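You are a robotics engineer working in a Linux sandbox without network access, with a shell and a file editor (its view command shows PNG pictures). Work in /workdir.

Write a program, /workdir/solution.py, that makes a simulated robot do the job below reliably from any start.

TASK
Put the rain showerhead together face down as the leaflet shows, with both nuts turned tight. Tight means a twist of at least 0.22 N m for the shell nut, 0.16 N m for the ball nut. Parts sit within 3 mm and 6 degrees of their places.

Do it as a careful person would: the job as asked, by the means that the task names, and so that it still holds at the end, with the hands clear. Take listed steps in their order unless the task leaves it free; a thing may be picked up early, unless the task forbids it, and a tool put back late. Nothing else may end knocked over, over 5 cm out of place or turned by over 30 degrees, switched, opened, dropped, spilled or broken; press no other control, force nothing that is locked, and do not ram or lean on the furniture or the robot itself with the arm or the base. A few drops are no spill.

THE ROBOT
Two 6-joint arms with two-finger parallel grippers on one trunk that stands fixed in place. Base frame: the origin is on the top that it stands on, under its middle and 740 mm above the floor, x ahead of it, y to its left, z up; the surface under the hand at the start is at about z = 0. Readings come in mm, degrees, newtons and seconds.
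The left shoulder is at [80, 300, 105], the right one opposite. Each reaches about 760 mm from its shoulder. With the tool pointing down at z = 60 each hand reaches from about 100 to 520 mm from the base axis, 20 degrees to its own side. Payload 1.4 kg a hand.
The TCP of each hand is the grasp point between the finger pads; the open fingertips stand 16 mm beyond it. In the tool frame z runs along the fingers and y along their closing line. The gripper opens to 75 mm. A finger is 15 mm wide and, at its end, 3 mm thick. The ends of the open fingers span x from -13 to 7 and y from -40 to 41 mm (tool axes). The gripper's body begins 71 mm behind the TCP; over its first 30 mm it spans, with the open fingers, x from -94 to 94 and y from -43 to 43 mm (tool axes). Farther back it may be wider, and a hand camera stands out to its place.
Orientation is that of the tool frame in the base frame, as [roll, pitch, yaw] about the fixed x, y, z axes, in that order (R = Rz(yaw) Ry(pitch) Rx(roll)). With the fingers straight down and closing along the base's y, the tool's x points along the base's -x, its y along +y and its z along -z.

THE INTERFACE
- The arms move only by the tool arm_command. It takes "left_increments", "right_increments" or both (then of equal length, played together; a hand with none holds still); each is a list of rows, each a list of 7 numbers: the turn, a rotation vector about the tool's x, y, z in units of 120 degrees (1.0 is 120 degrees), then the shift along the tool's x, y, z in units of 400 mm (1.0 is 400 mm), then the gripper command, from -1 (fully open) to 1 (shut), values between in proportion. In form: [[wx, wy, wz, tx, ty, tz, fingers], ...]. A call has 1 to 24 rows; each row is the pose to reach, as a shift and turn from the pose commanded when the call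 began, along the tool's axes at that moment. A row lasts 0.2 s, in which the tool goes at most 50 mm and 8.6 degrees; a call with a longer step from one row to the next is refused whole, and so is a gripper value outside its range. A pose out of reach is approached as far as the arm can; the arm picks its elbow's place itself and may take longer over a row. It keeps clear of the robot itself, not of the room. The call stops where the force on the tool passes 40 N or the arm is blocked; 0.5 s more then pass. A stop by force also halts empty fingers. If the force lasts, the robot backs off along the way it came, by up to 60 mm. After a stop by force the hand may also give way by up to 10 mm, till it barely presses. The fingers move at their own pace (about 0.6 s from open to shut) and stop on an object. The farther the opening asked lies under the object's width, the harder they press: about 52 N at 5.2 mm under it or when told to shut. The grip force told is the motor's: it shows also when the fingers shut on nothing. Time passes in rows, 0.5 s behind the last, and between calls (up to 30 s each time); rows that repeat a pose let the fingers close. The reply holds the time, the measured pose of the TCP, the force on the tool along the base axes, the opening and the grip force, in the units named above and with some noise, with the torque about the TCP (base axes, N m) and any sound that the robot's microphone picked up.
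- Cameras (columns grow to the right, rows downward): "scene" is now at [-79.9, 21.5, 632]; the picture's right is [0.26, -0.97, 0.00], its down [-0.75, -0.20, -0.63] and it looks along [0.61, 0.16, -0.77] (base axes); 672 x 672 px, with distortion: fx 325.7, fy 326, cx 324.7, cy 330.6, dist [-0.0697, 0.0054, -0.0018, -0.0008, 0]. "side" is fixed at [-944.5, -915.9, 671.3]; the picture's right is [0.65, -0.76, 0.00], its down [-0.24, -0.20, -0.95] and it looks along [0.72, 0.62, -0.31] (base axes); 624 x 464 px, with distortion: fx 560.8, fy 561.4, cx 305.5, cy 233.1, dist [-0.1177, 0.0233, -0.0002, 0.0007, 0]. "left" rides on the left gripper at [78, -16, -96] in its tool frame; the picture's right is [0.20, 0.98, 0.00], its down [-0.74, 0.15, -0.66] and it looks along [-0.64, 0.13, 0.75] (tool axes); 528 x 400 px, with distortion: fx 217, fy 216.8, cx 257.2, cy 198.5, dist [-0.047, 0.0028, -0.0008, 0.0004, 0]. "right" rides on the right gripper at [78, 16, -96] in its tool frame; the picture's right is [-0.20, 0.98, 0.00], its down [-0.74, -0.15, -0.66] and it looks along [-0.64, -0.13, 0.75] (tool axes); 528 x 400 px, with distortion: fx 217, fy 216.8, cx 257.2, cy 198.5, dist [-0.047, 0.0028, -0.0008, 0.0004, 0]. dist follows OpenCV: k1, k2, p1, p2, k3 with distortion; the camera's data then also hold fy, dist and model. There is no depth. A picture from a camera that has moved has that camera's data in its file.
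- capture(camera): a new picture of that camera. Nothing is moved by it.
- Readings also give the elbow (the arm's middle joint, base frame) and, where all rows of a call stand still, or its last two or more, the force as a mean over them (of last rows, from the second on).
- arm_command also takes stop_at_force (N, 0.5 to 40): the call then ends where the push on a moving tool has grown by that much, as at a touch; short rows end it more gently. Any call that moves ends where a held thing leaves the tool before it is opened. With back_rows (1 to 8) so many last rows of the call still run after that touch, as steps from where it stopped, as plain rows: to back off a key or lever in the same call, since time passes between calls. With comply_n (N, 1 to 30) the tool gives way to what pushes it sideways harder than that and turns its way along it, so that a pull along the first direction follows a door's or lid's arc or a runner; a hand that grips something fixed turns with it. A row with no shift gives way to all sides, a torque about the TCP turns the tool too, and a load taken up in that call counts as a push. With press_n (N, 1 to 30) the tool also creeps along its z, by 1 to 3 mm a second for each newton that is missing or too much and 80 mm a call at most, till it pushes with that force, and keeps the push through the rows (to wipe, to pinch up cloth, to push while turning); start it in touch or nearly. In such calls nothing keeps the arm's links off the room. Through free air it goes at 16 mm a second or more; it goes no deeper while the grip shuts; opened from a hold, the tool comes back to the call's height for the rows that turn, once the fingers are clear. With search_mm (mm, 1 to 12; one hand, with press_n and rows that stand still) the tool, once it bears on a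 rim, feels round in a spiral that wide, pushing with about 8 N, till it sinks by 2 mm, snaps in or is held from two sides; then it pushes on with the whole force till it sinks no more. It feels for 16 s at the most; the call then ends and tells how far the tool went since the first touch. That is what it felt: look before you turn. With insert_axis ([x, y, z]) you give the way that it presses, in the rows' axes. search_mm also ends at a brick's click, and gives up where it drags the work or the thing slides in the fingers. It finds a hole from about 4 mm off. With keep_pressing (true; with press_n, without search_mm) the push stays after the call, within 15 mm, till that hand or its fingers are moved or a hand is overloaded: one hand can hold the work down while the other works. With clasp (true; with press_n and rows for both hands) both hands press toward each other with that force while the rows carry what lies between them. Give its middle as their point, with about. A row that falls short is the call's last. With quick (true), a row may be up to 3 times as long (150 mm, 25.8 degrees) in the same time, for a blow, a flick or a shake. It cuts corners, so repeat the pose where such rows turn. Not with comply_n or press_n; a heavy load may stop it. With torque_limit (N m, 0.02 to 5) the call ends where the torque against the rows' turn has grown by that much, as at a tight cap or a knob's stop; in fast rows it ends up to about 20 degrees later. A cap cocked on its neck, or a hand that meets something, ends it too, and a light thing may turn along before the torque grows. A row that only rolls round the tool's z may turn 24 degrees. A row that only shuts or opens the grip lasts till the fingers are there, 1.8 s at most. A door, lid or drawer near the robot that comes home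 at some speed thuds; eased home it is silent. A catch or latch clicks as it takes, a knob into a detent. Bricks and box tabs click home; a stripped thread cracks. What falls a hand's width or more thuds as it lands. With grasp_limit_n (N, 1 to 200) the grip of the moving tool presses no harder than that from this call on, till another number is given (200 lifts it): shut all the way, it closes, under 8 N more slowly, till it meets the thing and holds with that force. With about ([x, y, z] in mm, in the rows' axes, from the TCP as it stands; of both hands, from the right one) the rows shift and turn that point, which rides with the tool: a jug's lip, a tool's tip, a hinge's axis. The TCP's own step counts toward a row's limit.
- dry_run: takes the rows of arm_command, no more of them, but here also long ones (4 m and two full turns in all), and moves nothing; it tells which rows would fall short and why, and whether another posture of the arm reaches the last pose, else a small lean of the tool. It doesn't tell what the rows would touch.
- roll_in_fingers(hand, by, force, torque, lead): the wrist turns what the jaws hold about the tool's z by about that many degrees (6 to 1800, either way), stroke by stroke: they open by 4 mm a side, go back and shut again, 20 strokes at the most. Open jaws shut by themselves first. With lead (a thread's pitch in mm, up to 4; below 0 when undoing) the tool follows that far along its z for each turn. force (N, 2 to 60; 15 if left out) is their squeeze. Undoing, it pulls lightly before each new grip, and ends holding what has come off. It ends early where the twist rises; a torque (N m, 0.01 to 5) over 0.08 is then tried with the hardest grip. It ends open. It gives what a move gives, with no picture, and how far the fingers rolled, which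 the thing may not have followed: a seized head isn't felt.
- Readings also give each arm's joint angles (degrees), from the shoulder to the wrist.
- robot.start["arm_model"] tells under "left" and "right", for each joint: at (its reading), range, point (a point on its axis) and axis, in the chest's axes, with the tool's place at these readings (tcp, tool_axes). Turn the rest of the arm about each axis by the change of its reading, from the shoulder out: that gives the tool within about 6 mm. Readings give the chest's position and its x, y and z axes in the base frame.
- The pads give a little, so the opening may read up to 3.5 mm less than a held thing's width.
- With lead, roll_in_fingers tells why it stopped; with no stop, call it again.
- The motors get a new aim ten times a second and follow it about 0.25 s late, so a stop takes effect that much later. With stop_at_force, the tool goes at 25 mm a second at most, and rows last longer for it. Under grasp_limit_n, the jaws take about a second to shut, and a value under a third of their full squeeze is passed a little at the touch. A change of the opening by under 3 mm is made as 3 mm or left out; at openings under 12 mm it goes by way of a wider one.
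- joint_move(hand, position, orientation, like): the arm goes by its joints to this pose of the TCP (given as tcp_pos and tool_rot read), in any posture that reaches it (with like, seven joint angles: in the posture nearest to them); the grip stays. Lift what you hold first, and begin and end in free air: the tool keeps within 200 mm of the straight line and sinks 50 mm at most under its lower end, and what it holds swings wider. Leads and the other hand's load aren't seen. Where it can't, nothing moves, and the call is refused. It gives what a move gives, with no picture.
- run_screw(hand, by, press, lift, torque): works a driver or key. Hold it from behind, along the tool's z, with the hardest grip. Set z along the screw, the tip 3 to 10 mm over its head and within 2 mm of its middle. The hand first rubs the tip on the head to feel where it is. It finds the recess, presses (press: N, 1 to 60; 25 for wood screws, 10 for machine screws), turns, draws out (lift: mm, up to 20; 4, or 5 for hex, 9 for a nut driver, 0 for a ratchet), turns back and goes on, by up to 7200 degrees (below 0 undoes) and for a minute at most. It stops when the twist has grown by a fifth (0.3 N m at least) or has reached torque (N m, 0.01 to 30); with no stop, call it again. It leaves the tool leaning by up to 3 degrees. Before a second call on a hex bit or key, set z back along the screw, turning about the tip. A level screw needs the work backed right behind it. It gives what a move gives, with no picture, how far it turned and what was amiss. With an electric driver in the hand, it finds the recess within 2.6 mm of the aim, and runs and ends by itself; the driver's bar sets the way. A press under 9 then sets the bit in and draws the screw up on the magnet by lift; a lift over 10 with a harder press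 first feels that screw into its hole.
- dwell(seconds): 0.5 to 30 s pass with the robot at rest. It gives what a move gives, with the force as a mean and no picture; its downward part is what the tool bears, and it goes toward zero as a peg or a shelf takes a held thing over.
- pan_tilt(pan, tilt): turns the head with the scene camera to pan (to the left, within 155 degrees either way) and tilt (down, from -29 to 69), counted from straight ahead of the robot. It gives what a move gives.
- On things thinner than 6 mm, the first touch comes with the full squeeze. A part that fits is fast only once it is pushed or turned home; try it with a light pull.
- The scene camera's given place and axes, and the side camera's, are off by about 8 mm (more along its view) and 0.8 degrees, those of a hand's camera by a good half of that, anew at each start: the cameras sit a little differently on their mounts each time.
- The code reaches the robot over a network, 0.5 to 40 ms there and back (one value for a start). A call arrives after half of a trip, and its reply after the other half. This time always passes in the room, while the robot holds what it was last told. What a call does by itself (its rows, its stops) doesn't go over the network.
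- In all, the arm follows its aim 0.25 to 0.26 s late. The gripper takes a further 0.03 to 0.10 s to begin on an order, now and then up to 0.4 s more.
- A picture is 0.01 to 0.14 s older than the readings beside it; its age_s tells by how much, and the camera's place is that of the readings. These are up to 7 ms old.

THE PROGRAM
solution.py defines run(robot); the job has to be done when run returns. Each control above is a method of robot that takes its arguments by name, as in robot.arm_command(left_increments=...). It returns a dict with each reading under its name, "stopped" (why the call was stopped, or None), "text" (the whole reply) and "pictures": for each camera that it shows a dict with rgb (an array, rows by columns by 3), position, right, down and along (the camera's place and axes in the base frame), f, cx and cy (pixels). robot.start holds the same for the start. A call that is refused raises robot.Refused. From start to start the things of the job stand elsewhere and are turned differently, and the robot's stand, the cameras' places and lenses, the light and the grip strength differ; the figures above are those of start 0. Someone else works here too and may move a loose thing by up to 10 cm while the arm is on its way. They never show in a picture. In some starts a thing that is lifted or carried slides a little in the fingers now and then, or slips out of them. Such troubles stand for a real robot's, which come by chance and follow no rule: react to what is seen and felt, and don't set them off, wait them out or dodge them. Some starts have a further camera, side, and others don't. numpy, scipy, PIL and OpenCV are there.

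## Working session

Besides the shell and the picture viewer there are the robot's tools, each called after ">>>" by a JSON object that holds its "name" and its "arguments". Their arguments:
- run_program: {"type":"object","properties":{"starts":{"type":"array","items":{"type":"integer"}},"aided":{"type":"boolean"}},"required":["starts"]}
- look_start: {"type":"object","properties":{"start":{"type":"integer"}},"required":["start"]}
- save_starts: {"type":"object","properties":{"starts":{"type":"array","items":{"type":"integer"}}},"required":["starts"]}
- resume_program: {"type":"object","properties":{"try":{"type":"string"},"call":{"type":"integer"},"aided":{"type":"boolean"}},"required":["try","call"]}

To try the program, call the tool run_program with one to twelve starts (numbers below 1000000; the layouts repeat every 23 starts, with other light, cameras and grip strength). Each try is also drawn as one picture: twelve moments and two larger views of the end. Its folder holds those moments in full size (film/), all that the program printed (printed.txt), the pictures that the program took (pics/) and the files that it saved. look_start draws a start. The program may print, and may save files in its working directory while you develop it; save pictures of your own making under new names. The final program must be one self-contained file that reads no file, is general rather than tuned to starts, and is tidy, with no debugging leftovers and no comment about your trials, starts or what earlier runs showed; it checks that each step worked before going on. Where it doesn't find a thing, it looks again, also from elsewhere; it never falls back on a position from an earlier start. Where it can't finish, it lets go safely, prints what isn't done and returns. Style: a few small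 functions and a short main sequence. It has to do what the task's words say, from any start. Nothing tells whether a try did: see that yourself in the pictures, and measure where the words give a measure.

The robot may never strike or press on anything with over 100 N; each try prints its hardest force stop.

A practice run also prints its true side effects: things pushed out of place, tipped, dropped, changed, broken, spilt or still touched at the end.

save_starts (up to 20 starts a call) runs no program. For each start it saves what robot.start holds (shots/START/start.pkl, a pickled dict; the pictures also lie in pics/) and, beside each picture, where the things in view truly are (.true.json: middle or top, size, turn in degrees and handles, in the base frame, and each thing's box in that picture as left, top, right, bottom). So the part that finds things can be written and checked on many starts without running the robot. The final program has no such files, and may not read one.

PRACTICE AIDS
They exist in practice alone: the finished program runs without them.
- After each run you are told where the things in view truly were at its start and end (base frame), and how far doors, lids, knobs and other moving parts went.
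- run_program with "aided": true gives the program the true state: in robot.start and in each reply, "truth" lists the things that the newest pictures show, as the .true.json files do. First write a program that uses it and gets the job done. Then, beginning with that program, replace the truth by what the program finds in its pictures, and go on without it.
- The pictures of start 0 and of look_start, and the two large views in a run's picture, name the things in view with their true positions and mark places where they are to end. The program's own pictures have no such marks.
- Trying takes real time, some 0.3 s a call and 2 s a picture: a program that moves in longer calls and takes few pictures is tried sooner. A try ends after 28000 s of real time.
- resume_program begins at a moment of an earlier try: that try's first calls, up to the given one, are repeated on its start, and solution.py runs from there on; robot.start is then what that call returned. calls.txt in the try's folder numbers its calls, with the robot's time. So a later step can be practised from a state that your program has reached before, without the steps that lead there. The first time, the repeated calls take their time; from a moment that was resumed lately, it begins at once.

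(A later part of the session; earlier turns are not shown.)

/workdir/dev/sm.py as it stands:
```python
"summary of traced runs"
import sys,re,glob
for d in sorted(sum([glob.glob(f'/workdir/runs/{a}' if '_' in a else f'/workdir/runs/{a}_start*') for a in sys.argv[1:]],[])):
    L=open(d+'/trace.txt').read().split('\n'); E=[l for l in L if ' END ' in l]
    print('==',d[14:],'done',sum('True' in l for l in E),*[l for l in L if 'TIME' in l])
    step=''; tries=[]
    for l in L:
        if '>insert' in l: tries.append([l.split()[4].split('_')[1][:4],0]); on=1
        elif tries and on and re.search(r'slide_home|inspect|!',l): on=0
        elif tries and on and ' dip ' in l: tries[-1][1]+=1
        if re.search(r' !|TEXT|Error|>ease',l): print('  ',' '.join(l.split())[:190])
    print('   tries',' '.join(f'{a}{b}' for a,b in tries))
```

>>> {"name": "run_program", "arguments": {"starts": [100,101,102,103,104,105,106,107,108,109,94], "aided": true}}

```text
start 100: the program ran to its end; ended at 1216 s after 1013 calls; force stops 0; side effects: none; picture: runs/057_start100/film.png
truly, at the start (base frame, mm): face plate middle [370.0, 185.0, 38.0], turned -96.0 degrees; nozzle pad middle [248.0, -21.0, 10.0], turned 93.0 degrees; nozzle pad middle [241.0, 261.0, 10.0], turned -156.0 degrees; nozzle pad middle [426.0, -158.0, 10.0], turned -75.0 degrees; nozzle pad middle [155.0, 145.0, 10.0], turned 177.0 degrees; nozzle pad middle [361.0, -59.0, 10.0], turned -141.0 degrees; nozzle pad middle [360.0, 35.0, 10.0], turned 147.0 degrees; jet ring middle [502.0, 316.0, 4.0], turned 112.0 degrees; spreader disc middle [189.0, 438.0, 7.0], turned -177.0 degrees; stem seal middle [483.0, -26.0, 4.0], turned 132.0 degrees; back shell middle [420.0, 508.0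, 17.0], turned -12.0 degrees; flow limiter middle [457.0, 71.0, 6.0], turned -36.0 degrees; ball seat middle [170.0, 56.0, 5.0], turned 117.0 degrees; ball joint middle [343.0, 379.0, 20.0], turned 114.0 degrees; inlet strainer middle [306.0, 340.0, 8.0], turned 82.0 degrees; shell nut middle [503.0, 167.0, 5.0], turned 110.0 degrees
truly, at the end (base frame, mm): face plate middle [231.0, 9.0, 38.0], turned 31.0 degrees; nozzle pad middle [190.0, -16.0, 13.0], turned -149.0 degrees; nozzle pad middle [189.0, 32.0, 13.0], turned 151.0 degrees; nozzle pad middle [231.0, 58.0, 13.0], turned 91.0 degrees; nozzle pad middle [275.0, -16.0, 13.0], turned -29.0 degrees; nozzle pad middle [274.0, 35.0, 13.0], turned 32.0 degrees; nozzle pad middle [233.0, -41.0, 13.0], turned -88.0 degrees; jet ring middle [232.0, 9.0, 7.0], turned -137.0 degrees; spreader disc middle [232.0, 9.0, 19.0], turned -149.0 degrees; stem seal middle [232.0, 9.0, 30.0], turned 11.0 degrees; back shell middle [232.0, 9.0, 31.0], turned 65.0 degrees; flow limiter middle [231.0, 9.0, 74.0], turned -176.0 degrees; ball seat middle [232.0, 9.0, 81.0], turned -1.0 degrees; ball joint middle [232.0, 9.0, 101.0], turned -88.0 degrees; inlet strainer middle [232.0, 9.0, 121.0], turned 5.0 degrees; shell nut middle [231.0, 9.0, 54.0], turned -143.0 degrees
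stem seal: the right arm stopped: stopped in row 4 (right hand): the held thing left the tool; the commanded pose is now the measured one
stem seal: the right arm stopped: stopped in row 4 (right hand): the held thing left the tool; the commanded pose is now the measured one
ball joint: the ball joint does not sit right

start 101: the program ran to its end; ended at 1220 s after 993 calls; force stops 0; side effects: none; picture: runs/057_start101/film.png
truly, at the start (base frame, mm): face plate middle [316.0, 131.0, 38.0], turned 82.0 degrees; nozzle pad middle [520.0, -157.0, 10.0], turned -108.0 degrees; nozzle pad middle [289.0, 315.0, 10.0], turned 136.0 degrees; nozzle pad middle [331.0, -51.0, 10.0], turned -105.0 degrees; nozzle pad middle [489.0, 78.0, 10.0], turned 94.0 degrees; nozzle pad middle [340.0, -165.0, 10.0], turned -17.0 degrees; nozzle pad middle [359.0, -262.0, 10.0], turned 93.0 degrees; jet ring middle [112.0, -66.0, 4.0], turned -8.0 degrees; spreader disc middle [325.0, 480.0, 7.0], turned 21.0 degrees; stem seal middle [212.0, -20.0, 4.0], turned 73.0 degrees; back shell middle [594.0, 569.0, 17.0], turned 177.0 degrees; flow limiter middle [212.0, -226.0, 6.0], turned 104.0 degrees; ball seat middle [389.0, 9.0, 5.0], turned 137.0 degrees; ball joint middle [539.0, 143.0, 20.0], turned 138.0 degrees; inlet strainer middle [432.0, 140.0, 8.0], turned 37.0 degrees; shell nut middle [447.0, 243.0, 5.0], turned -87.0 degrees
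truly, at the end (base frame, mm): face plate middle [229.0, 8.0, 38.0], turned -122.0 degrees; nozzle pad middle [207.0, 53.0, 13.0], turned 118.0 degrees; nozzle pad middle [278.0, 7.0, 13.0], turned 0.0 degrees; nozzle pad middle [203.0, -34.0, 13.0], turned -121.0 degrees; nozzle pad middle [180.0, 11.0, 13.0], turned 178.0 degrees; nozzle pad middle [252.0, -34.0, 13.0], turned -62.0 degrees; jet ring middle [229.0, 9.0, 7.0], turned 169.0 degrees; spreader disc middle [230.0, 8.0, 19.0], turned 118.0 degrees; stem seal middle [229.0, 9.0, 30.0], turned -95.0 degrees; back shell middle [229.0, 8.0, 31.0], turned -89.0 degrees; flow limiter middle [230.0, 9.0, 74.0], turned 51.0 degrees; ball seat middle [229.0, 9.0, 81.0], turned 22.0 degrees; ball joint middle [230.0, 9.0, 101.0], turned -23.0 degrees; inlet strainer middle [230.0, 9.0, 121.0], turned -16.0 degrees; shell nut middle [229.0, 8.0, 54.0], turned 43.0 degrees; ball nut middle [229.0, 8.0, 83.0], turned 128.0 degrees

start 102: the program ran to its end; ended at 1204 s after 982 calls; force stops 0; side effects: none; picture: runs/057_start102/film.png
truly, at the start (base frame, mm): face plate middle [270.0, 83.0, 38.0], turned -101.0 degrees; nozzle pad middle [469.0, -135.0, 10.0], turned -162.0 degrees; nozzle pad middle [210.0, -76.0, 10.0], turned -56.0 degrees; nozzle pad middle [376.0, -112.0, 10.0], turned 17.0 degrees; nozzle pad middle [441.0, -311.0, 10.0], turned 65.0 degrees; nozzle pad middle [585.0, -163.0, 10.0], turned -4.0 degrees; nozzle pad middle [491.0, -227.0, 10.0], turned 80.0 degrees; jet ring middle [275.0, -257.0, 4.0], turned 105.0 degrees; spreader disc middle [228.0, 372.0, 7.0], turned 129.0 degrees; stem seal middle [559.0, 181.0, 4.0], turned 60.0 degrees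; back shell middle [640.0, 456.0, 17.0], turned 91.0 degrees; flow limiter middle [576.0, -306.0, 6.0], turned -93.0 degrees; ball seat middle [567.0, 59.0, 5.0], turned -47.0 degrees; ball joint middle [464.0, 18.0, 20.0], turned 110.0 degrees; inlet strainer middle [391.0, 97.0, 8.0], turned 125.0 degrees; shell nut middle [473.0, 158.0, 5.0], turned 24.0 degrees
truly, at the end (base frame, mm): face plate middle [242.0, 4.0, 38.0], turned 51.0 degrees; nozzle pad middle [274.0, 42.0, 13.0], turned 50.0 degrees; nozzle pad middle [193.0, 12.0, 13.0], turned 171.0 degrees; nozzle pad middle [210.0, -34.0, 13.0], turned -130.0 degrees; nozzle pad middle [259.0, -42.0, 13.0], turned -70.0 degrees; nozzle pad middle [225.0, 51.0, 13.0], turned 111.0 degrees; nozzle pad middle [291.0, -4.0, 13.0], turned -9.0 degrees; jet ring middle [242.0, 4.0, 7.0], turned -44.0 degrees; spreader disc middle [242.0, 5.0, 19.0], turned 170.0 degrees; stem seal middle [242.0, 4.0, 30.0], turned 174.0 degrees; back shell middle [242.0, 4.0, 31.0], turned -173.0 degrees; flow limiter middle [242.0, 4.0, 74.0], turned -164.0 degrees; ball seat middle [242.0, 4.0, 81.0], turned 164.0 degrees; ball joint middle [243.0, 4.0, 101.0], turned -39.0 degrees; inlet strainer middle [243.0, 5.0, 121.0], turned 73.0 degrees; shell nut middle [242.0, 4.0, 54.0], turned 146.0 degrees
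flow limiter: the flow limiter is not where it was

start 103: the program ran to its end; ended at 1329 s after 1097 calls; force stops 0; side effects: none; picture: runs/057_start103/film.png
truly, at the start (base frame, mm): face plate middle [327.0, -167.0, 38.0], turned 9.0 degrees; nozzle pad middle [516.0, -254.0, 10.0], turned -161.0 degrees; nozzle pad middle [226.0, -382.0, 10.0], turned -5.0 degrees; nozzle pad middle [538.0, -583.0, 10.0], turned -90.0 degrees; nozzle pad middle [459.0, -387.0, 10.0], turned -168.0 degrees; nozzle pad middle [379.0, -310.0, 10.0], turned 89.0 degrees; nozzle pad middle [302.0, -578.0, 10.0], turned -83.0 degrees; jet ring middle [322.0, -476.0, 4.0], turned 6.0 degrees; spreader disc middle [140.0, -115.0, 7.0], turned -87.0 degrees; stem seal middle [437.0, -504.0, 4.0], turned -3.0 degrees; back shell middle [472.0, 200.0, 17.0], turned -68.0 degrees; flow limiter middle [544.0, -165.0, 6.0], turned -157.0 degrees; ball seat middle [529.0, -333.0, 5.0], turned -50.0 degrees; ball joint middle [463.0, -87.0, 20.0], turned 4.0 degrees; inlet strainer middle [191.0, 296.0, 8.0], turned 55.0 degrees; shell nut middle [361.0, 21.0, 5.0], turned 168.0 degrees
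truly, at the end (base frame, mm): face plate middle [221.0, 4.0, 38.0], turned -141.0 degrees; nozzle pad middle [259.0, 35.0, 13.0], turned 40.0 degrees; nozzle pad middle [183.0, -27.0, 13.0], turned -141.0 degrees; nozzle pad middle [267.0, -14.0, 13.0], turned -22.0 degrees; nozzle pad middle [214.0, 53.0, 13.0], turned 99.0 degrees; nozzle pad middle [229.0, -45.0, 13.0], turned -81.0 degrees; nozzle pad middle [175.0, 22.0, 13.0], turned 159.0 degrees; jet ring middle [220.0, 3.0, 7.0], turned -78.0 degrees; spreader disc middle [221.0, 3.0, 19.0], turned 99.0 degrees; stem seal middle [221.0, 4.0, 30.0], turned -93.0 degrees; back shell middle [221.0, 4.0, 31.0], turned 54.0 degrees; flow limiter middle [221.0, 4.0, 74.0], turned 123.0 degrees; ball seat middle [221.0, 4.0, 81.0], turned -100.0 degrees; ball joint middle [220.0, 3.0, 101.0], turned -95.0 degrees; inlet strainer middle [220.0, 4.0, 121.0], turned 36.0 degrees; shell nut middle [221.0, 4.0, 54.0], turned -38.0 degrees

start 104: the program ran to its end; ended at 1193 s after 973 calls; force stops 0; side effects: none; picture: runs/057_start104/film.png
truly, at the start (base frame, mm): face plate middle [191.0, 31.0, 38.0], turned 91.0 degrees; nozzle pad middle [259.0, -164.0, 10.0], turned -128.0 degrees; nozzle pad middle [432.0, -319.0, 10.0], turned 112.0 degrees; nozzle pad middle [410.0, 121.0, 10.0], turned 48.0 degrees; nozzle pad middle [264.0, 221.0, 10.0], turned -16.0 degrees; nozzle pad middle [483.0, -136.0, 10.0], turned 69.0 degrees; nozzle pad middle [449.0, -12.0, 10.0], turned 151.0 degrees; jet ring middle [501.0, 297.0, 4.0], turned -59.0 degrees; spreader disc middle [344.0, 409.0, 7.0], turned 101.0 degrees; stem seal middle [520.0, 60.0, 4.0], turned -93.0 degrees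; back shell middle [549.0, 572.0, 17.0], turned 1.0 degrees; flow limiter middle [521.0, -30.0, 6.0], turned 154.0 degrees; ball seat middle [124.0, -195.0, 5.0], turned 72.0 degrees; ball joint middle [512.0, 184.0, 20.0], turned 57.0 degrees; inlet strainer middle [398.0, 665.0, 8.0], turned 43.0 degrees; shell nut middle [479.0, 406.0, 5.0], turned 109.0 degrees
truly, at the end (base frame, mm): face plate middle [235.0, 12.0, 38.0], turned -87.0 degrees; nozzle pad middle [233.0, 62.0, 13.0], turned 92.0 degrees; nozzle pad middle [191.0, 34.0, 13.0], turned 154.0 degrees; nozzle pad middle [238.0, -38.0, 13.0], turned -87.0 degrees; nozzle pad middle [194.0, -16.0, 13.0], turned -148.0 degrees; nozzle pad middle [277.0, 39.0, 13.0], turned 34.0 degrees; nozzle pad middle [279.0, -12.0, 13.0], turned -27.0 degrees; jet ring middle [235.0, 12.0, 7.0], turned 64.0 degrees; spreader disc middle [235.0, 11.0, 19.0], turned -147.0 degrees; stem seal middle [235.0, 11.0, 30.0], turned 67.0 degrees; back shell middle [235.0, 12.0, 31.0], turned 96.0 degrees; flow limiter middle [234.0, 11.0, 74.0], turned 80.0 degrees; ball seat middle [234.0, 12.0, 81.0], turned 4.0 degrees; ball joint middle [234.0, 12.0, 101.0], turned -109.0 degrees; inlet strainer middle [235.0, 12.0, 121.0], turned -75.0 degrees; shell nut middle [235.0, 12.0, 54.0], turned -163.0 degrees
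jet ring: the jet ring is not where it was

start 105: the program ran to its end; ended at 930 s after 803 calls; force stops 0; side effects: none; picture: runs/057_start105/film.png
truly, at the start (base frame, mm): face plate middle [418.0, 245.0, 38.0], turned -14.0 degrees; nozzle pad middle [269.0, 127.0, 10.0], turned 145.0 degrees; nozzle pad middle [332.0, -129.0, 10.0], turned 88.0 degrees; nozzle pad middle [211.0, -151.0, 10.0], turned -127.0 degrees; nozzle pad middle [562.0, 162.0, 10.0], turned 153.0 degrees; nozzle pad middle [393.0, -59.0, 10.0], turned -95.0 degrees; nozzle pad middle [522.0, -162.0, 10.0], turned 8.0 degrees; jet ring middle [492.0, -71.0, 4.0], turned 59.0 degrees; spreader disc middle [204.0, 500.0, 7.0], turned 125.0 degrees; stem seal middle [201.0, 232.0, 4.0], turned 120.0 degrees; back shell middle [553.0, 727.0, 17.0], turned 141.0 degrees; flow limiter middle [373.0, -234.0, 6.0], turned -136.0 degrees; ball seat middle [120.0, 149.0, 5.0], turned -25.0 degrees; ball joint middle [408.0, 361.0, 20.0], turned 119.0 degrees; inlet strainer middle [548.0, 304.0, 8.0], turned -42.0 degrees; shell nut middle [227.0, 347.0, 5.0], turned 40.0 degrees
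truly, at the end (base frame, mm): face plate middle [229.0, 6.0, 38.0], turned -143.0 degrees; nozzle pad middle [236.0, -43.0, 13.0], turned -82.0 degrees; nozzle pad middle [268.0, 36.0, 13.0], turned 37.0 degrees; nozzle pad middle [183.0, 25.0, 13.0], turned 156.0 degrees; nozzle pad middle [224.0, 55.0, 13.0], turned 97.0 degrees; nozzle pad middle [189.0, -24.0, 13.0], turned -143.0 degrees; jet ring middle [229.0, 5.0, 7.0], turned 16.0 degrees; spreader disc middle [229.0, 6.0, 19.0], turned -83.0 degrees; stem seal middle [229.0, 6.0, 30.0], turned 1.0 degrees; back shell middle [229.0, 5.0, 31.0], turned -45.0 degrees; flow limiter middle [228.0, 6.0, 74.0], turned -89.0 degrees; ball seat middle [228.0, 6.0, 81.0], turned -37.0 degrees; ball joint middle [408.0, 361.0, 20.0], turned 119.0 degrees; inlet strainer middle [548.0, 304.0, 8.0], turned -42.0 degrees; shell nut middle [229.0, 6.0, 54.0], turned -155.0 degrees; ball nut middle [548.0, 569.0, 16.0], turned 2.0 degrees
ball joint: the ball joint is out of reach
ball joint: the ball joint is out of reach
ball joint: the ball joint is out of reach
ball joint: the ball joint is out of reach
ball joint: the ball joint is out of reach
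ball joint: the ball joint is out of reach
ball joint: the ball joint is out of reach
ball joint: the ball joint is out of reach
ball joint: the ball joint is out of reach
Not fitted: ball joint, ball nut, inlet strainer

start 106: the program ran to its end; ended at 1426 s after 1227 calls; force stops 0; side effects: none; picture: runs/057_start106/film.png
truly, at the start (base frame, mm): face plate middle [436.0, 119.0, 38.0], turned -148.0 degrees; nozzle pad middle [332.0, 339.0, 10.0], turned -37.0 degrees; nozzle pad middle [363.0, 236.0, 10.0], turned 61.0 degrees; nozzle pad middle [378.0, -266.0, 10.0], turned 106.0 degrees; nozzle pad middle [325.0, -156.0, 10.0], turned 152.0 degrees; nozzle pad middle [299.0, -35.0, 10.0], turned 110.0 degrees; nozzle pad middle [155.0, -119.0, 10.0], turned 18.0 degrees; jet ring middle [196.0, -11.0, 4.0], turned -116.0 degrees; spreader disc middle [442.0, 438.0, 7.0], turned 11.0 degrees; stem seal middle [116.0, 85.0, 4.0], turned 62.0 degrees; back shell middle [822.0, 379.0, 17.0], turned 140.0 degrees; flow limiter middle [431.0, -35.0, 6.0], turned 148.0 degrees; ball seat middle [72.0, -60.0, 5.0], turned -12.0 degrees; ball joint middle [629.0, 438.0, 20.0], turned -111.0 degrees; inlet strainer middle [674.0, 508.0, 8.0], turned -144.0 degrees; shell nut middle [556.0, 222.0, 5.0], turned 67.0 degrees
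truly, at the end (base frame, mm): face plate middle [240.0, 15.0, 38.0], turned -15.0 degrees; nozzle pad middle [227.0, 62.0, 13.0], turned 104.0 degrees; nozzle pad middle [205.0, -21.0, 13.0], turned -136.0 degrees; nozzle pad middle [276.0, 50.0, 13.0], turned 45.0 degrees; nozzle pad middle [288.0, 3.0, 13.0], turned -15.0 degrees; nozzle pad middle [252.0, -32.0, 13.0], turned -76.0 degrees; nozzle pad middle [193.0, 28.0, 13.0], turned 165.0 degrees; jet ring middle [240.0, 15.0, 7.0], turned 47.0 degrees; spreader disc middle [240.0, 15.0, 19.0], turned 105.0 degrees; stem seal middle [240.0, 15.0, 30.0], turned -114.0 degrees; back shell middle [240.0, 16.0, 31.0], turned -114.0 degrees; flow limiter middle [240.0, 15.0, 74.0], turned 67.0 degrees; ball seat middle [239.0, 15.0, 81.0], turned -121.0 degrees; ball joint middle [240.0, 16.0, 101.0], turned 161.0 degrees; inlet strainer middle [240.0, 16.0, 121.0], turned 129.0 degrees; shell nut middle [240.0, 15.0, 54.0], turned -178.0 degrees
ball joint: the ball joint is not where it was

start 107: the program ran to its end; ended at 1233 s after 1082 calls; force stops 0; side effects: none; picture: runs/057_start107/film.png
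truly, at the start (base frame, mm): face plate middle [327.0, 81.0, 38.0], turned -2.0 degrees; nozzle pad middle [433.0, 256.0, 10.0], turned -163.0 degrees; nozzle pad middle [312.0, -149.0, 10.0], turned 77.0 degrees; nozzle pad middle [274.0, -61.0, 10.0], turned -16.0 degrees; nozzle pad middle [88.0, 95.0, 10.0], turned 70.0 degrees; nozzle pad middle [127.0, -186.0, 10.0], turned -97.0 degrees; nozzle pad middle [464.0, -261.0, 10.0], turned 22.0 degrees; jet ring middle [543.0, 179.0, 4.0], turned 107.0 degrees; spreader disc middle [252.0, 379.0, 7.0], turned -49.0 degrees; stem seal middle [566.0, -182.0, 4.0], turned 99.0 degrees; back shell middle [528.0, 552.0, 17.0], turned 41.0 degrees; flow limiter middle [470.0, 33.0, 6.0], turned -48.0 degrees; ball seat middle [488.0, -60.0, 5.0], turned -54.0 degrees; ball joint middle [609.0, 273.0, 20.0], turned 122.0 degrees; inlet strainer middle [393.0, 378.0, 8.0], turned 55.0 degrees; shell nut middle [591.0, 353.0, 5.0], turned 39.0 degrees
truly, at the end (base frame, mm): face plate middle [236.0, 12.0, 38.0], turned 152.0 degrees; nozzle pad middle [278.0, 38.0, 13.0], turned 32.0 degrees; nozzle pad middle [280.0, -11.0, 13.0], turned -28.0 degrees; nozzle pad middle [194.0, -14.0, 13.0], turned -147.0 degrees; nozzle pad middle [192.0, 35.0, 13.0], turned 153.0 degrees; nozzle pad middle [235.0, 62.0, 13.0], turned 92.0 degrees; jet ring middle [236.0, 12.0, 7.0], turned -118.0 degrees; spreader disc middle [236.0, 11.0, 19.0], turned 33.0 degrees; stem seal middle [236.0, 12.0, 30.0], turned -43.0 degrees; back shell middle [236.0, 12.0, 31.0], turned 139.0 degrees; flow limiter middle [236.0, 12.0, 74.0], turned 172.0 degrees; ball seat middle [236.0, 12.0, 81.0], turned -134.0 degrees; ball joint middle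 [236.0, 12.0, 101.0], turned -61.0 degrees; inlet strainer middle [236.0, 13.0, 121.0], turned -23.0 degrees; shell nut middle [236.0, 12.0, 54.0], turned 144.0 degrees; ball nut middle [236.0, 12.0, 83.0], turned 99.0 degrees
nozzle pad: the nozzle pad is not where it was
nozzle pad: the left arm stopped: out of reach

start 108: the program ran to its end; ended at 1335 s after 1098 calls; force stops 0; side effects: none; picture: runs/057_start108/film.png
truly, at the start (base frame, mm): face plate middle [441.0, 211.0, 38.0], turned 47.0 degrees; nozzle pad middle [391.0, -45.0, 10.0], turned 157.0 degrees; nozzle pad middle [126.0, -39.0, 10.0], turned -145.0 degrees; nozzle pad middle [274.0, -23.0, 10.0], turned 145.0 degrees; nozzle pad middle [568.0, 116.0, 10.0], turned 36.0 degrees; nozzle pad middle [232.0, 114.0, 10.0], turned 97.0 degrees; nozzle pad middle [241.0, -133.0, 10.0], turned -152.0 degrees; jet ring middle [335.0, 72.0, 4.0], turned 81.0 degrees; spreader disc middle [281.0, 395.0, 7.0], turned -117.0 degrees; stem seal middle [458.0, -72.0, 4.0], turned 124.0 degrees; back shell middle [681.0, 452.0, 17.0], turned -123.0 degrees; flow limiter middle [377.0, -129.0, 6.0], turned -6.0 degrees; ball seat middle [184.0, -194.0, 5.0], turned -174.0 degrees; ball joint middle [609.0, 216.0, 20.0], turned -154.0 degrees; inlet strainer middle [499.0, 360.0, 8.0], turned -30.0 degrees; shell nut middle [270.0, 242.0, 5.0], turned 84.0 degrees
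truly, at the end (base frame, mm): face plate middle [231.0, 11.0, 38.0], turned -173.0 degrees; nozzle pad middle [280.0, 18.0, 13.0], turned 7.0 degrees; nozzle pad middle [212.0, -33.0, 13.0], turned -113.0 degrees; nozzle pad middle [201.0, 52.0, 13.0], turned 127.0 degrees; nozzle pad middle [182.0, 5.0, 13.0], turned -173.0 degrees; nozzle pad middle [262.0, -28.0, 13.0], turned -52.0 degrees; nozzle pad middle [251.0, 57.0, 13.0], turned 67.0 degrees; jet ring middle [231.0, 11.0, 7.0], turned -111.0 degrees; spreader disc middle [231.0, 12.0, 19.0], turned 7.0 degrees; back shell middle [230.0, 12.0, 31.0], turned -15.0 degrees; flow limiter middle [230.0, 12.0, 74.0], turned -100.0 degrees; ball seat middle [231.0, 12.0, 81.0], turned 133.0 degrees; ball joint middle [231.0, 12.0, 101.0], turned 54.0 degrees; inlet strainer middle [231.0, 12.0, 121.0], turned -85.0 degrees; shell nut middle [231.0, 11.0, 54.0], turned -132.0 degrees; ball nut middle [231.0, 11.0, 83.0], turned -51.0 degrees
nozzle pad: the nozzle pad is not where it was

start 109: the program ran to its end; ended at 1250 s after 1032 calls; force stops 0; side effects: none; picture: runs/057_start109/film.png
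truly, at the start (base frame, mm): face plate middle [396.0, 81.0, 38.0], turned -76.0 degrees; nozzle pad middle [386.0, -61.0, 10.0], turned -138.0 degrees; nozzle pad middle [199.0, -148.0, 10.0], turned -81.0 degrees; nozzle pad middle [516.0, -52.0, 10.0], turned 120.0 degrees; nozzle pad middle [375.0, 274.0, 10.0], turned 3.0 degrees; nozzle pad middle [212.0, 7.0, 10.0], turned -19.0 degrees; nozzle pad middle [422.0, -166.0, 10.0], turned -167.0 degrees; jet ring middle [518.0, 185.0, 4.0], turned 90.0 degrees; spreader disc middle [168.0, 170.0, 7.0], turned -167.0 degrees; stem seal middle [612.0, -318.0, 4.0], turned 89.0 degrees; back shell middle [275.0, 507.0, 17.0], turned 169.0 degrees; flow limiter middle [426.0, -295.0, 6.0], turned -57.0 degrees; ball seat middle [277.0, -159.0, 5.0], turned -63.0 degrees; ball joint middle [304.0, 237.0, 20.0], turned -53.0 degrees; inlet strainer middle [228.0, 332.0, 8.0], turned -21.0 degrees; shell nut middle [557.0, 84.0, 5.0], turned -38.0 degrees
truly, at the end (base frame, mm): face plate middle [236.0, 5.0, 38.0], turned 66.0 degrees; nozzle pad middle [286.0, 11.0, 13.0], turned 6.0 degrees; nozzle pad middle [216.0, -41.0, 13.0], turned -114.0 degrees; nozzle pad middle [265.0, -36.0, 13.0], turned -54.0 degrees; nozzle pad middle [187.0, 0.0, 13.0], turned -174.0 degrees; nozzle pad middle [207.0, 45.0, 13.0], turned 127.0 degrees; spreader disc middle [236.0, 4.0, 19.0], turned -54.0 degrees; stem seal middle [236.0, 5.0, 30.0], turned -35.0 degrees; back shell middle [236.0, 5.0, 31.0], turned -128.0 degrees; flow limiter middle [236.0, 5.0, 74.0], turned -117.0 degrees; ball seat middle [236.0, 5.0, 81.0], turned -143.0 degrees; ball joint middle [236.0, 6.0, 101.0], turned 145.0 degrees; inlet strainer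 middle [236.0, 6.0, 121.0], turned -141.0 degrees; shell nut middle [236.0, 5.0, 54.0], turned 82.0 degrees; ball nut middle [236.0, 5.0, 83.0], turned -14.0 degrees
jet ring: the left arm stopped: stopped in row 10 (left hand): the held thing left the tool; the commanded pose is now the measured one
nozzle pad: the nozzle pad is not where it was
ball joint: the ball joint does not sit right

start 94: the program ran to its end; ended at 1369 s after 1099 calls; force stops 0; side effects: none; picture: runs/057_start94/film.png
truly, at the start (base frame, mm): face plate middle [421.0, -174.0, 38.0], turned -58.0 degrees; nozzle pad middle [394.0, -339.0, 10.0], turned -171.0 degrees; nozzle pad middle [218.0, -267.0, 10.0], turned -56.0 degrees; nozzle pad middle [348.0, -641.0, 10.0], turned 177.0 degrees; nozzle pad middle [448.0, -426.0, 10.0], turned -6.0 degrees; nozzle pad middle [643.0, -585.0, 10.0], turned 163.0 degrees; nozzle pad middle [479.0, -548.0, 10.0], turned -82.0 degrees; jet ring middle [282.0, -498.0, 4.0], turned -83.0 degrees; spreader disc middle [186.0, 81.0, 7.0], turned -148.0 degrees; stem seal middle [580.0, -326.0, 4.0], turned -156.0 degrees; back shell middle [408.0, 136.0, 17.0], turned 178.0 degrees; flow limiter middle [215.0, -405.0, 6.0], turned 3.0 degrees; ball seat middle [550.0, -451.0, 5.0], turned 145.0 degrees; ball joint middle [185.0, -144.0, 20.0], turned 115.0 degrees; inlet strainer middle [439.0, -1.0, 8.0], turned 158.0 degrees; shell nut middle [511.0, 11.0, 5.0], turned 8.0 degrees
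truly, at the end (base frame, mm): face plate middle [234.0, 25.0, 38.0], turned 157.0 degrees; nozzle pad middle [273.0, 55.0, 13.0], turned 37.0 degrees; nozzle pad middle [228.0, 75.0, 13.0], turned 96.0 degrees; nozzle pad middle [240.0, -23.0, 13.0], turned -82.0 degrees; nozzle pad middle [195.0, -4.0, 13.0], turned -142.0 degrees; nozzle pad middle [279.0, 7.0, 13.0], turned -23.0 degrees; jet ring middle [233.0, 25.0, 7.0], turned -165.0 degrees; spreader disc middle [234.0, 25.0, 19.0], turned 37.0 degrees; stem seal middle [234.0, 26.0, 30.0], turned 89.0 degrees; back shell middle [233.0, 25.0, 31.0], turned -46.0 degrees; flow limiter middle [233.0, 25.0, 74.0], turned 7.0 degrees; ball seat middle [233.0, 25.0, 81.0], turned 111.0 degrees; ball joint middle [234.0, 25.0, 101.0], turned 22.0 degrees; inlet strainer middle [234.0, 25.0, 121.0], turned -179.0 degrees; shell nut middle [234.0, 25.0, 54.0], turned 157.0 degrees; ball nut middle [234.0, 25.0, 83.0], turned -170.0 degrees
nozzle pad: the nozzle pad is not where it was
back shell: the left arm stopped: stopped in row 7 (left hand): the held thing left the tool; the commanded pose is now the measured one
```

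```bash
cd /workdir/dev; cp -r ../src ../bak/src_057; grep -n -A22 "CHECKPOINT.*ball joint" ../runs/057_start105/trace.txt | cut -c1-200; grep "FOUND ball\|FORGET\|bajoin" ../runs/057_start105/trace.txt | cut -c1-220 | head -30
```

```text
827: 762  892 CHECKPOINT 762 ball joint
828- 762  892 >fit ball_joint ball_joint
829- 762  892  choose_grasp ball_joint (15,25,0,35,-10) . = (200,0,0,None) [0]
830- 762  892  >move ball_joint .
831- 762  892   choose_grasp ball_joint (15,25,0,35,42) . = (200,0,0,None) [0]
832- 762  892  !move Trouble('the ball joint is out of reach')
833- 762  892 >recover . ball_joint
834- 766  899  travel L [249.3 316.6 140. ] = None [2] [-3.1 -0.2 -0.1]
835- 769  903  travel R [ 249.3 -316.6  140. ] = None [2] [0.6 0.7 0.6]
836- 771  903  look S bashel:0.67/4
837- 771  903  >search .
838- 771  903 >fit ball_joint ball_joint
839- 771  903  choose_grasp ball_joint (15,25,0,35,-10) . = (200,0,0,None) [0]
840- 771  903  >move ball_joint .
841- 771  903   choose_grasp ball_joint (15,25,0,35,42) . = (200,0,0,None) [0]
842- 771  903  !move Trouble('the ball joint is out of reach')
843- 771  903 >recover . ball_joint
844- 775  907  look S bashel:0.52/11
845- 775  907  >search .
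846- 775  907 >fit ball_joint ball_joint
847- 775  907  choose_grasp ball_joint (15,25,0,35,-10) . = (200,0,0,None) [0]
848- 775  907  >move ball_joint .
849- 775  907   choose_grasp ball_joint (15,25,0,35,42) . = (200,0,0,None) [0]
  14   12  FOUND ball seat: est [111.6 165.8   4.6] tilt 0.0 true [120 149   5] y-25 t0
  14   12  FOUND ball joint: est [-34.9  47.4  19.3] tilt 0.0 true [408 361  20] y119 t0
  21   22  FOUND ball nut: est [553.3 565.6  15.9] tilt 0.0
  49   58   FORGET back shell: est [199.7 481.   17.1] tilt 0.0 true [553 727  17] y141 t0
```

```bash
cd /workdir/dev; python sm.py 057 | cut -c1-200 | grep -v "out of reach')" | head -60; for s in 100 109; do grep -B8 -A14 "does not sit right" ../runs/057_start$s/trace.txt | grep -v travel | cut -c1-200; done
```

```text
== 057_start100 done 16 1013 1215 TIME real 2172.91 cpu 74.00
   448 486 TEXT stopped in row 4 (right hand): the held thing left the tool; the commanded pose is now the measured one
   449 486 !fit Trouble('the right arm stopped: stopped in row 4 (right hand): the held thing left the tool; the commanded pose is now the measured one')
   473 517 TEXT stopped in row 4 (right hand): the held thing left the tool; the commanded pose is now the measured one
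   474 517 !fit Trouble('the right arm stopped: stopped in row 4 (right hand): the held thing left the tool; the commanded pose is now the measured one')
   832 967 !fit Trouble('the ball joint does not sit right')
   tries ring1 pad1 pad1 pad1 pad1 pad1 pad1 disc1 seal1 shel1 nut1 limi1 seat1 join1 nut1 stra1
== 057_start101 done 16  993 1219 TIME real 2217.60 cpu 73.14
   tries ring1 pad1 pad1 pad1 pad2 pad1 pad1 disc1 seal1 shel1 nut1 limi1 seat1 join1 nut1 stra1
== 057_start102 done 16  982 1202 TIME real 2176.13 cpu 72.19
   688 822 !take_hold Trouble('the flow limiter is not where it was')
   tries ring1 pad1 pad1 pad1 pad1 pad1 pad1 disc2 seal1 shel1 nut1 limi1 seat1 join1 nut1 stra1
== 057_start103 done 16 1097 1328 TIME real 2583.65 cpu 79.42
   tries ring2 pad1 pad1 pad1 pad1 pad1 pad1 disc1 seal1 shel1 nut1 limi1 seat1 join1 nut1 stra4
== 057_start104 done 16  973 1191 TIME real 2240.24 cpu 73.61
   71 84 !take_hold Trouble('the jet ring is not where it was')
   tries ring2 pad1 pad1 pad1 pad1 pad1 pad1 disc1 seal1 shel1 nut1 limi1 seat1 join2 nut1 stra1
== 057_start105 done 13  803  929 TIME real 1481.96 cpu 62.14
   tries ring1 pad1 pad1 pad1 pad1 pad1 pad1 disc1 seal1 shel1 nut1 limi1 seat1
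== 057_start106 done 16 1227 1425 TIME real 2409.46 cpu 81.03
   916 1001 !take_hold Trouble('the ball joint is not where it was')
   tries ring1 pad1 pad1 pad1 pad1 pad1 pad1 disc1 seal1 shel1 nut1 limi1 seat1 join1 nut1 stra1
== 057_start107 done 16 1082 1232 TIME real 2220.48 cpu 70.75
   141 162 !take_hold Trouble('the nozzle pad is not where it was')
   170 177 TEXT left hand out of reach, approached as far as the arm can: row 5 (row 5: the arm would meet the robot's body; short by 6.0 mm and 0.0 degrees)
   tries ring2 pad1 pad1 pad3 pad1 pad1 pad1 disc1 seal1 shel1 nut1 limi1 seat1 join1 nut1 stra1
== 057_start108 done 16 1098 1333 TIME real 2419.65 cpu 76.68
   273 298 !take_hold Trouble('the nozzle pad is not where it was')
   tries ring1 pad1 pad1 pad1 pad1 pad1 pad1 disc1 seal1 shel1 nut1 limi1 seat1 join1 nut1 stra2
== 057_start109 done 16 1032 1249 TIME real 2207.11 cpu 73.35
   85 98 TEXT stopped in row 10 (left hand): the held thing left the tool; the commanded pose is now the measured one
   86 99 !travel Trouble('the left arm stopped: stopped in row 10 (left hand): the held thing left the tool; the commanded pose is now the measured one')
   222 241 !take_hold Trouble('the nozzle pad is not where it was')
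   844 1000 !fit Trouble('the ball joint does not sit right')
   tries ring1 pad1 pad1 pad1 pad1 pad1 pad1 disc1 seal1 shel1 nut1 limi1 seat1 join1 nut1 stra1
== 057_start94 done 16 1099 1368 TIME real 2329.04 cpu 84.74
   355 409 !take_hold Trouble('the nozzle pad is not where it was')
   621 721 TEXT stopped in row 7 (left hand): the held thing left the tool; the commanded pose is now the measured one
   622 722 !travel Trouble('the left arm stopped: stopped in row 7 (left hand): the held thing left the tool; the commanded pose is now the measured one')
   tries ring2 pad1 pad1 pad1 pad1 pad1 pad1 disc1 seal1 shel1 nut1 limi1 seat1 join1 nut1 stra1
 825  961  >slide_home L ball_joint 300
 827  964   press L [231.4   7.3 120.6] [ 5.4 -0.4 38.2] 7 = -0.99 [2] [-0.4 -0.3  0. ] ball joint: est [232.7   3.  101.1] tilt 0.9 true [229   0 101] y27 t1
 829  966  >inspect L ball_joint ball_joint
 831  967   look L bashel:0.66/3
 832  967   look R bashel:0.90/2
 832  967   look L shnut:0.77/2 faplat:0.69/3 baseat:0.76/0
 832  967   look R shnut:0.84/0 faplat:0.48/1 baseat:0.81/0
 832  967   find_in_place ball_joint ball_joint = None [0] (1.61,3.56,3.35) TRUE r 0.0 z [82.0, 121.0] y27 t0 plate [229.0, 1.0] y145
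 832  967 !fit Trouble('the ball joint does not sit right')
 832  967 >recover . ball_joint
 840  975  look S bashel:0.72/3
 842  978  watch L 86 = None [2] [-75.3 206.7 162.6]
 844  981  watch R 86 = None [2] [ -75.4 -205.8  162.3]
 845  981  look R bashel:0.91/1
 846  981  look L bashel:0.83/3
 846  981  look R shnut:0.77/0 faplat:0.68/0 baseat:0.61/1
 846  981  look L shnut:0.80/2 faplat:0.66/1 baseat:0.69/0
 846  981  find_in_place ball_joint ball_joint = None [0] (0.40,-0.97,0.13) TRUE r 0.0 z [82.0, 121.0] y27 t0 plate [229.0, 1.0] y145
 846  981  >search .
 837  993  >slide_home L ball_joint 20
 839  996   press L [230.   8. 121.] [ 7.1 -0.3 38.7] 7 = -0.76 [2] [-0.4 -0.2 -0.9] ball joint: est [231.1   4.3 100.8] tilt 0.8 true [229   0 101] y-100 t1
 841  998  >inspect L ball_joint ball_joint
 843 1000   look L bashel:0.60/1
 844 1000   look R bashel:0.86/1
 844 1000   look L shnut:0.80/1 faplat:0.67/1 baseat:0.70/1
 844 1000   look R shnut:0.68/1 faplat:0.48/4 baseat:0.65/0
 844 1000   find_in_place ball_joint ball_joint = None [0] (1.21,2.73,3.35) TRUE r 1.4 z [82.0, 121.0] y-100 t0 plate [230.0, 1.0] y-180
 844 1000 !fit Trouble('the ball joint does not sit right')
 844 1000 >recover . ball_joint
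 852 1008  look S bashel:0.67/4
 854 1012  watch L 86 = None [2] [-21.  219.6 162.6]
 856 1014  watch R 86 = None [2] [ -77.1 -207.8  161.4]
 857 1014  look R bashel:0.88/1
 858 1014  look L bashel:0.77/6
 858 1014  look R shnut:0.75/2 faplat:0.43/0 baseat:0.57/0
 858 1014  look L shnut:0.70/1 faplat:0.58/1 baseat:0.63/1
 858 1014  find_in_place ball_joint ball_joint = None [0] (2.13,-0.54,1.52) TRUE r 1.4 z [82.0, 121.0] y-100 t0 plate [230.0, 1.0] y-180
 858 1014  >search .
```

```bash
cd /workdir && wc -l src/* && cat src/f_survey.py
```

```text
      0 src/__pycache__
    147 src/a_geometry.py
    216 src/b_shapes.py
    131 src/c_vision.py
    230 src/d_world.py
    346 src/e_arm.py
    243 src/f_survey.py
    346 src/g_handling.py
    435 src/h_assembly.py
   2094 totalwc: src/__pycache__: Is a directory
```

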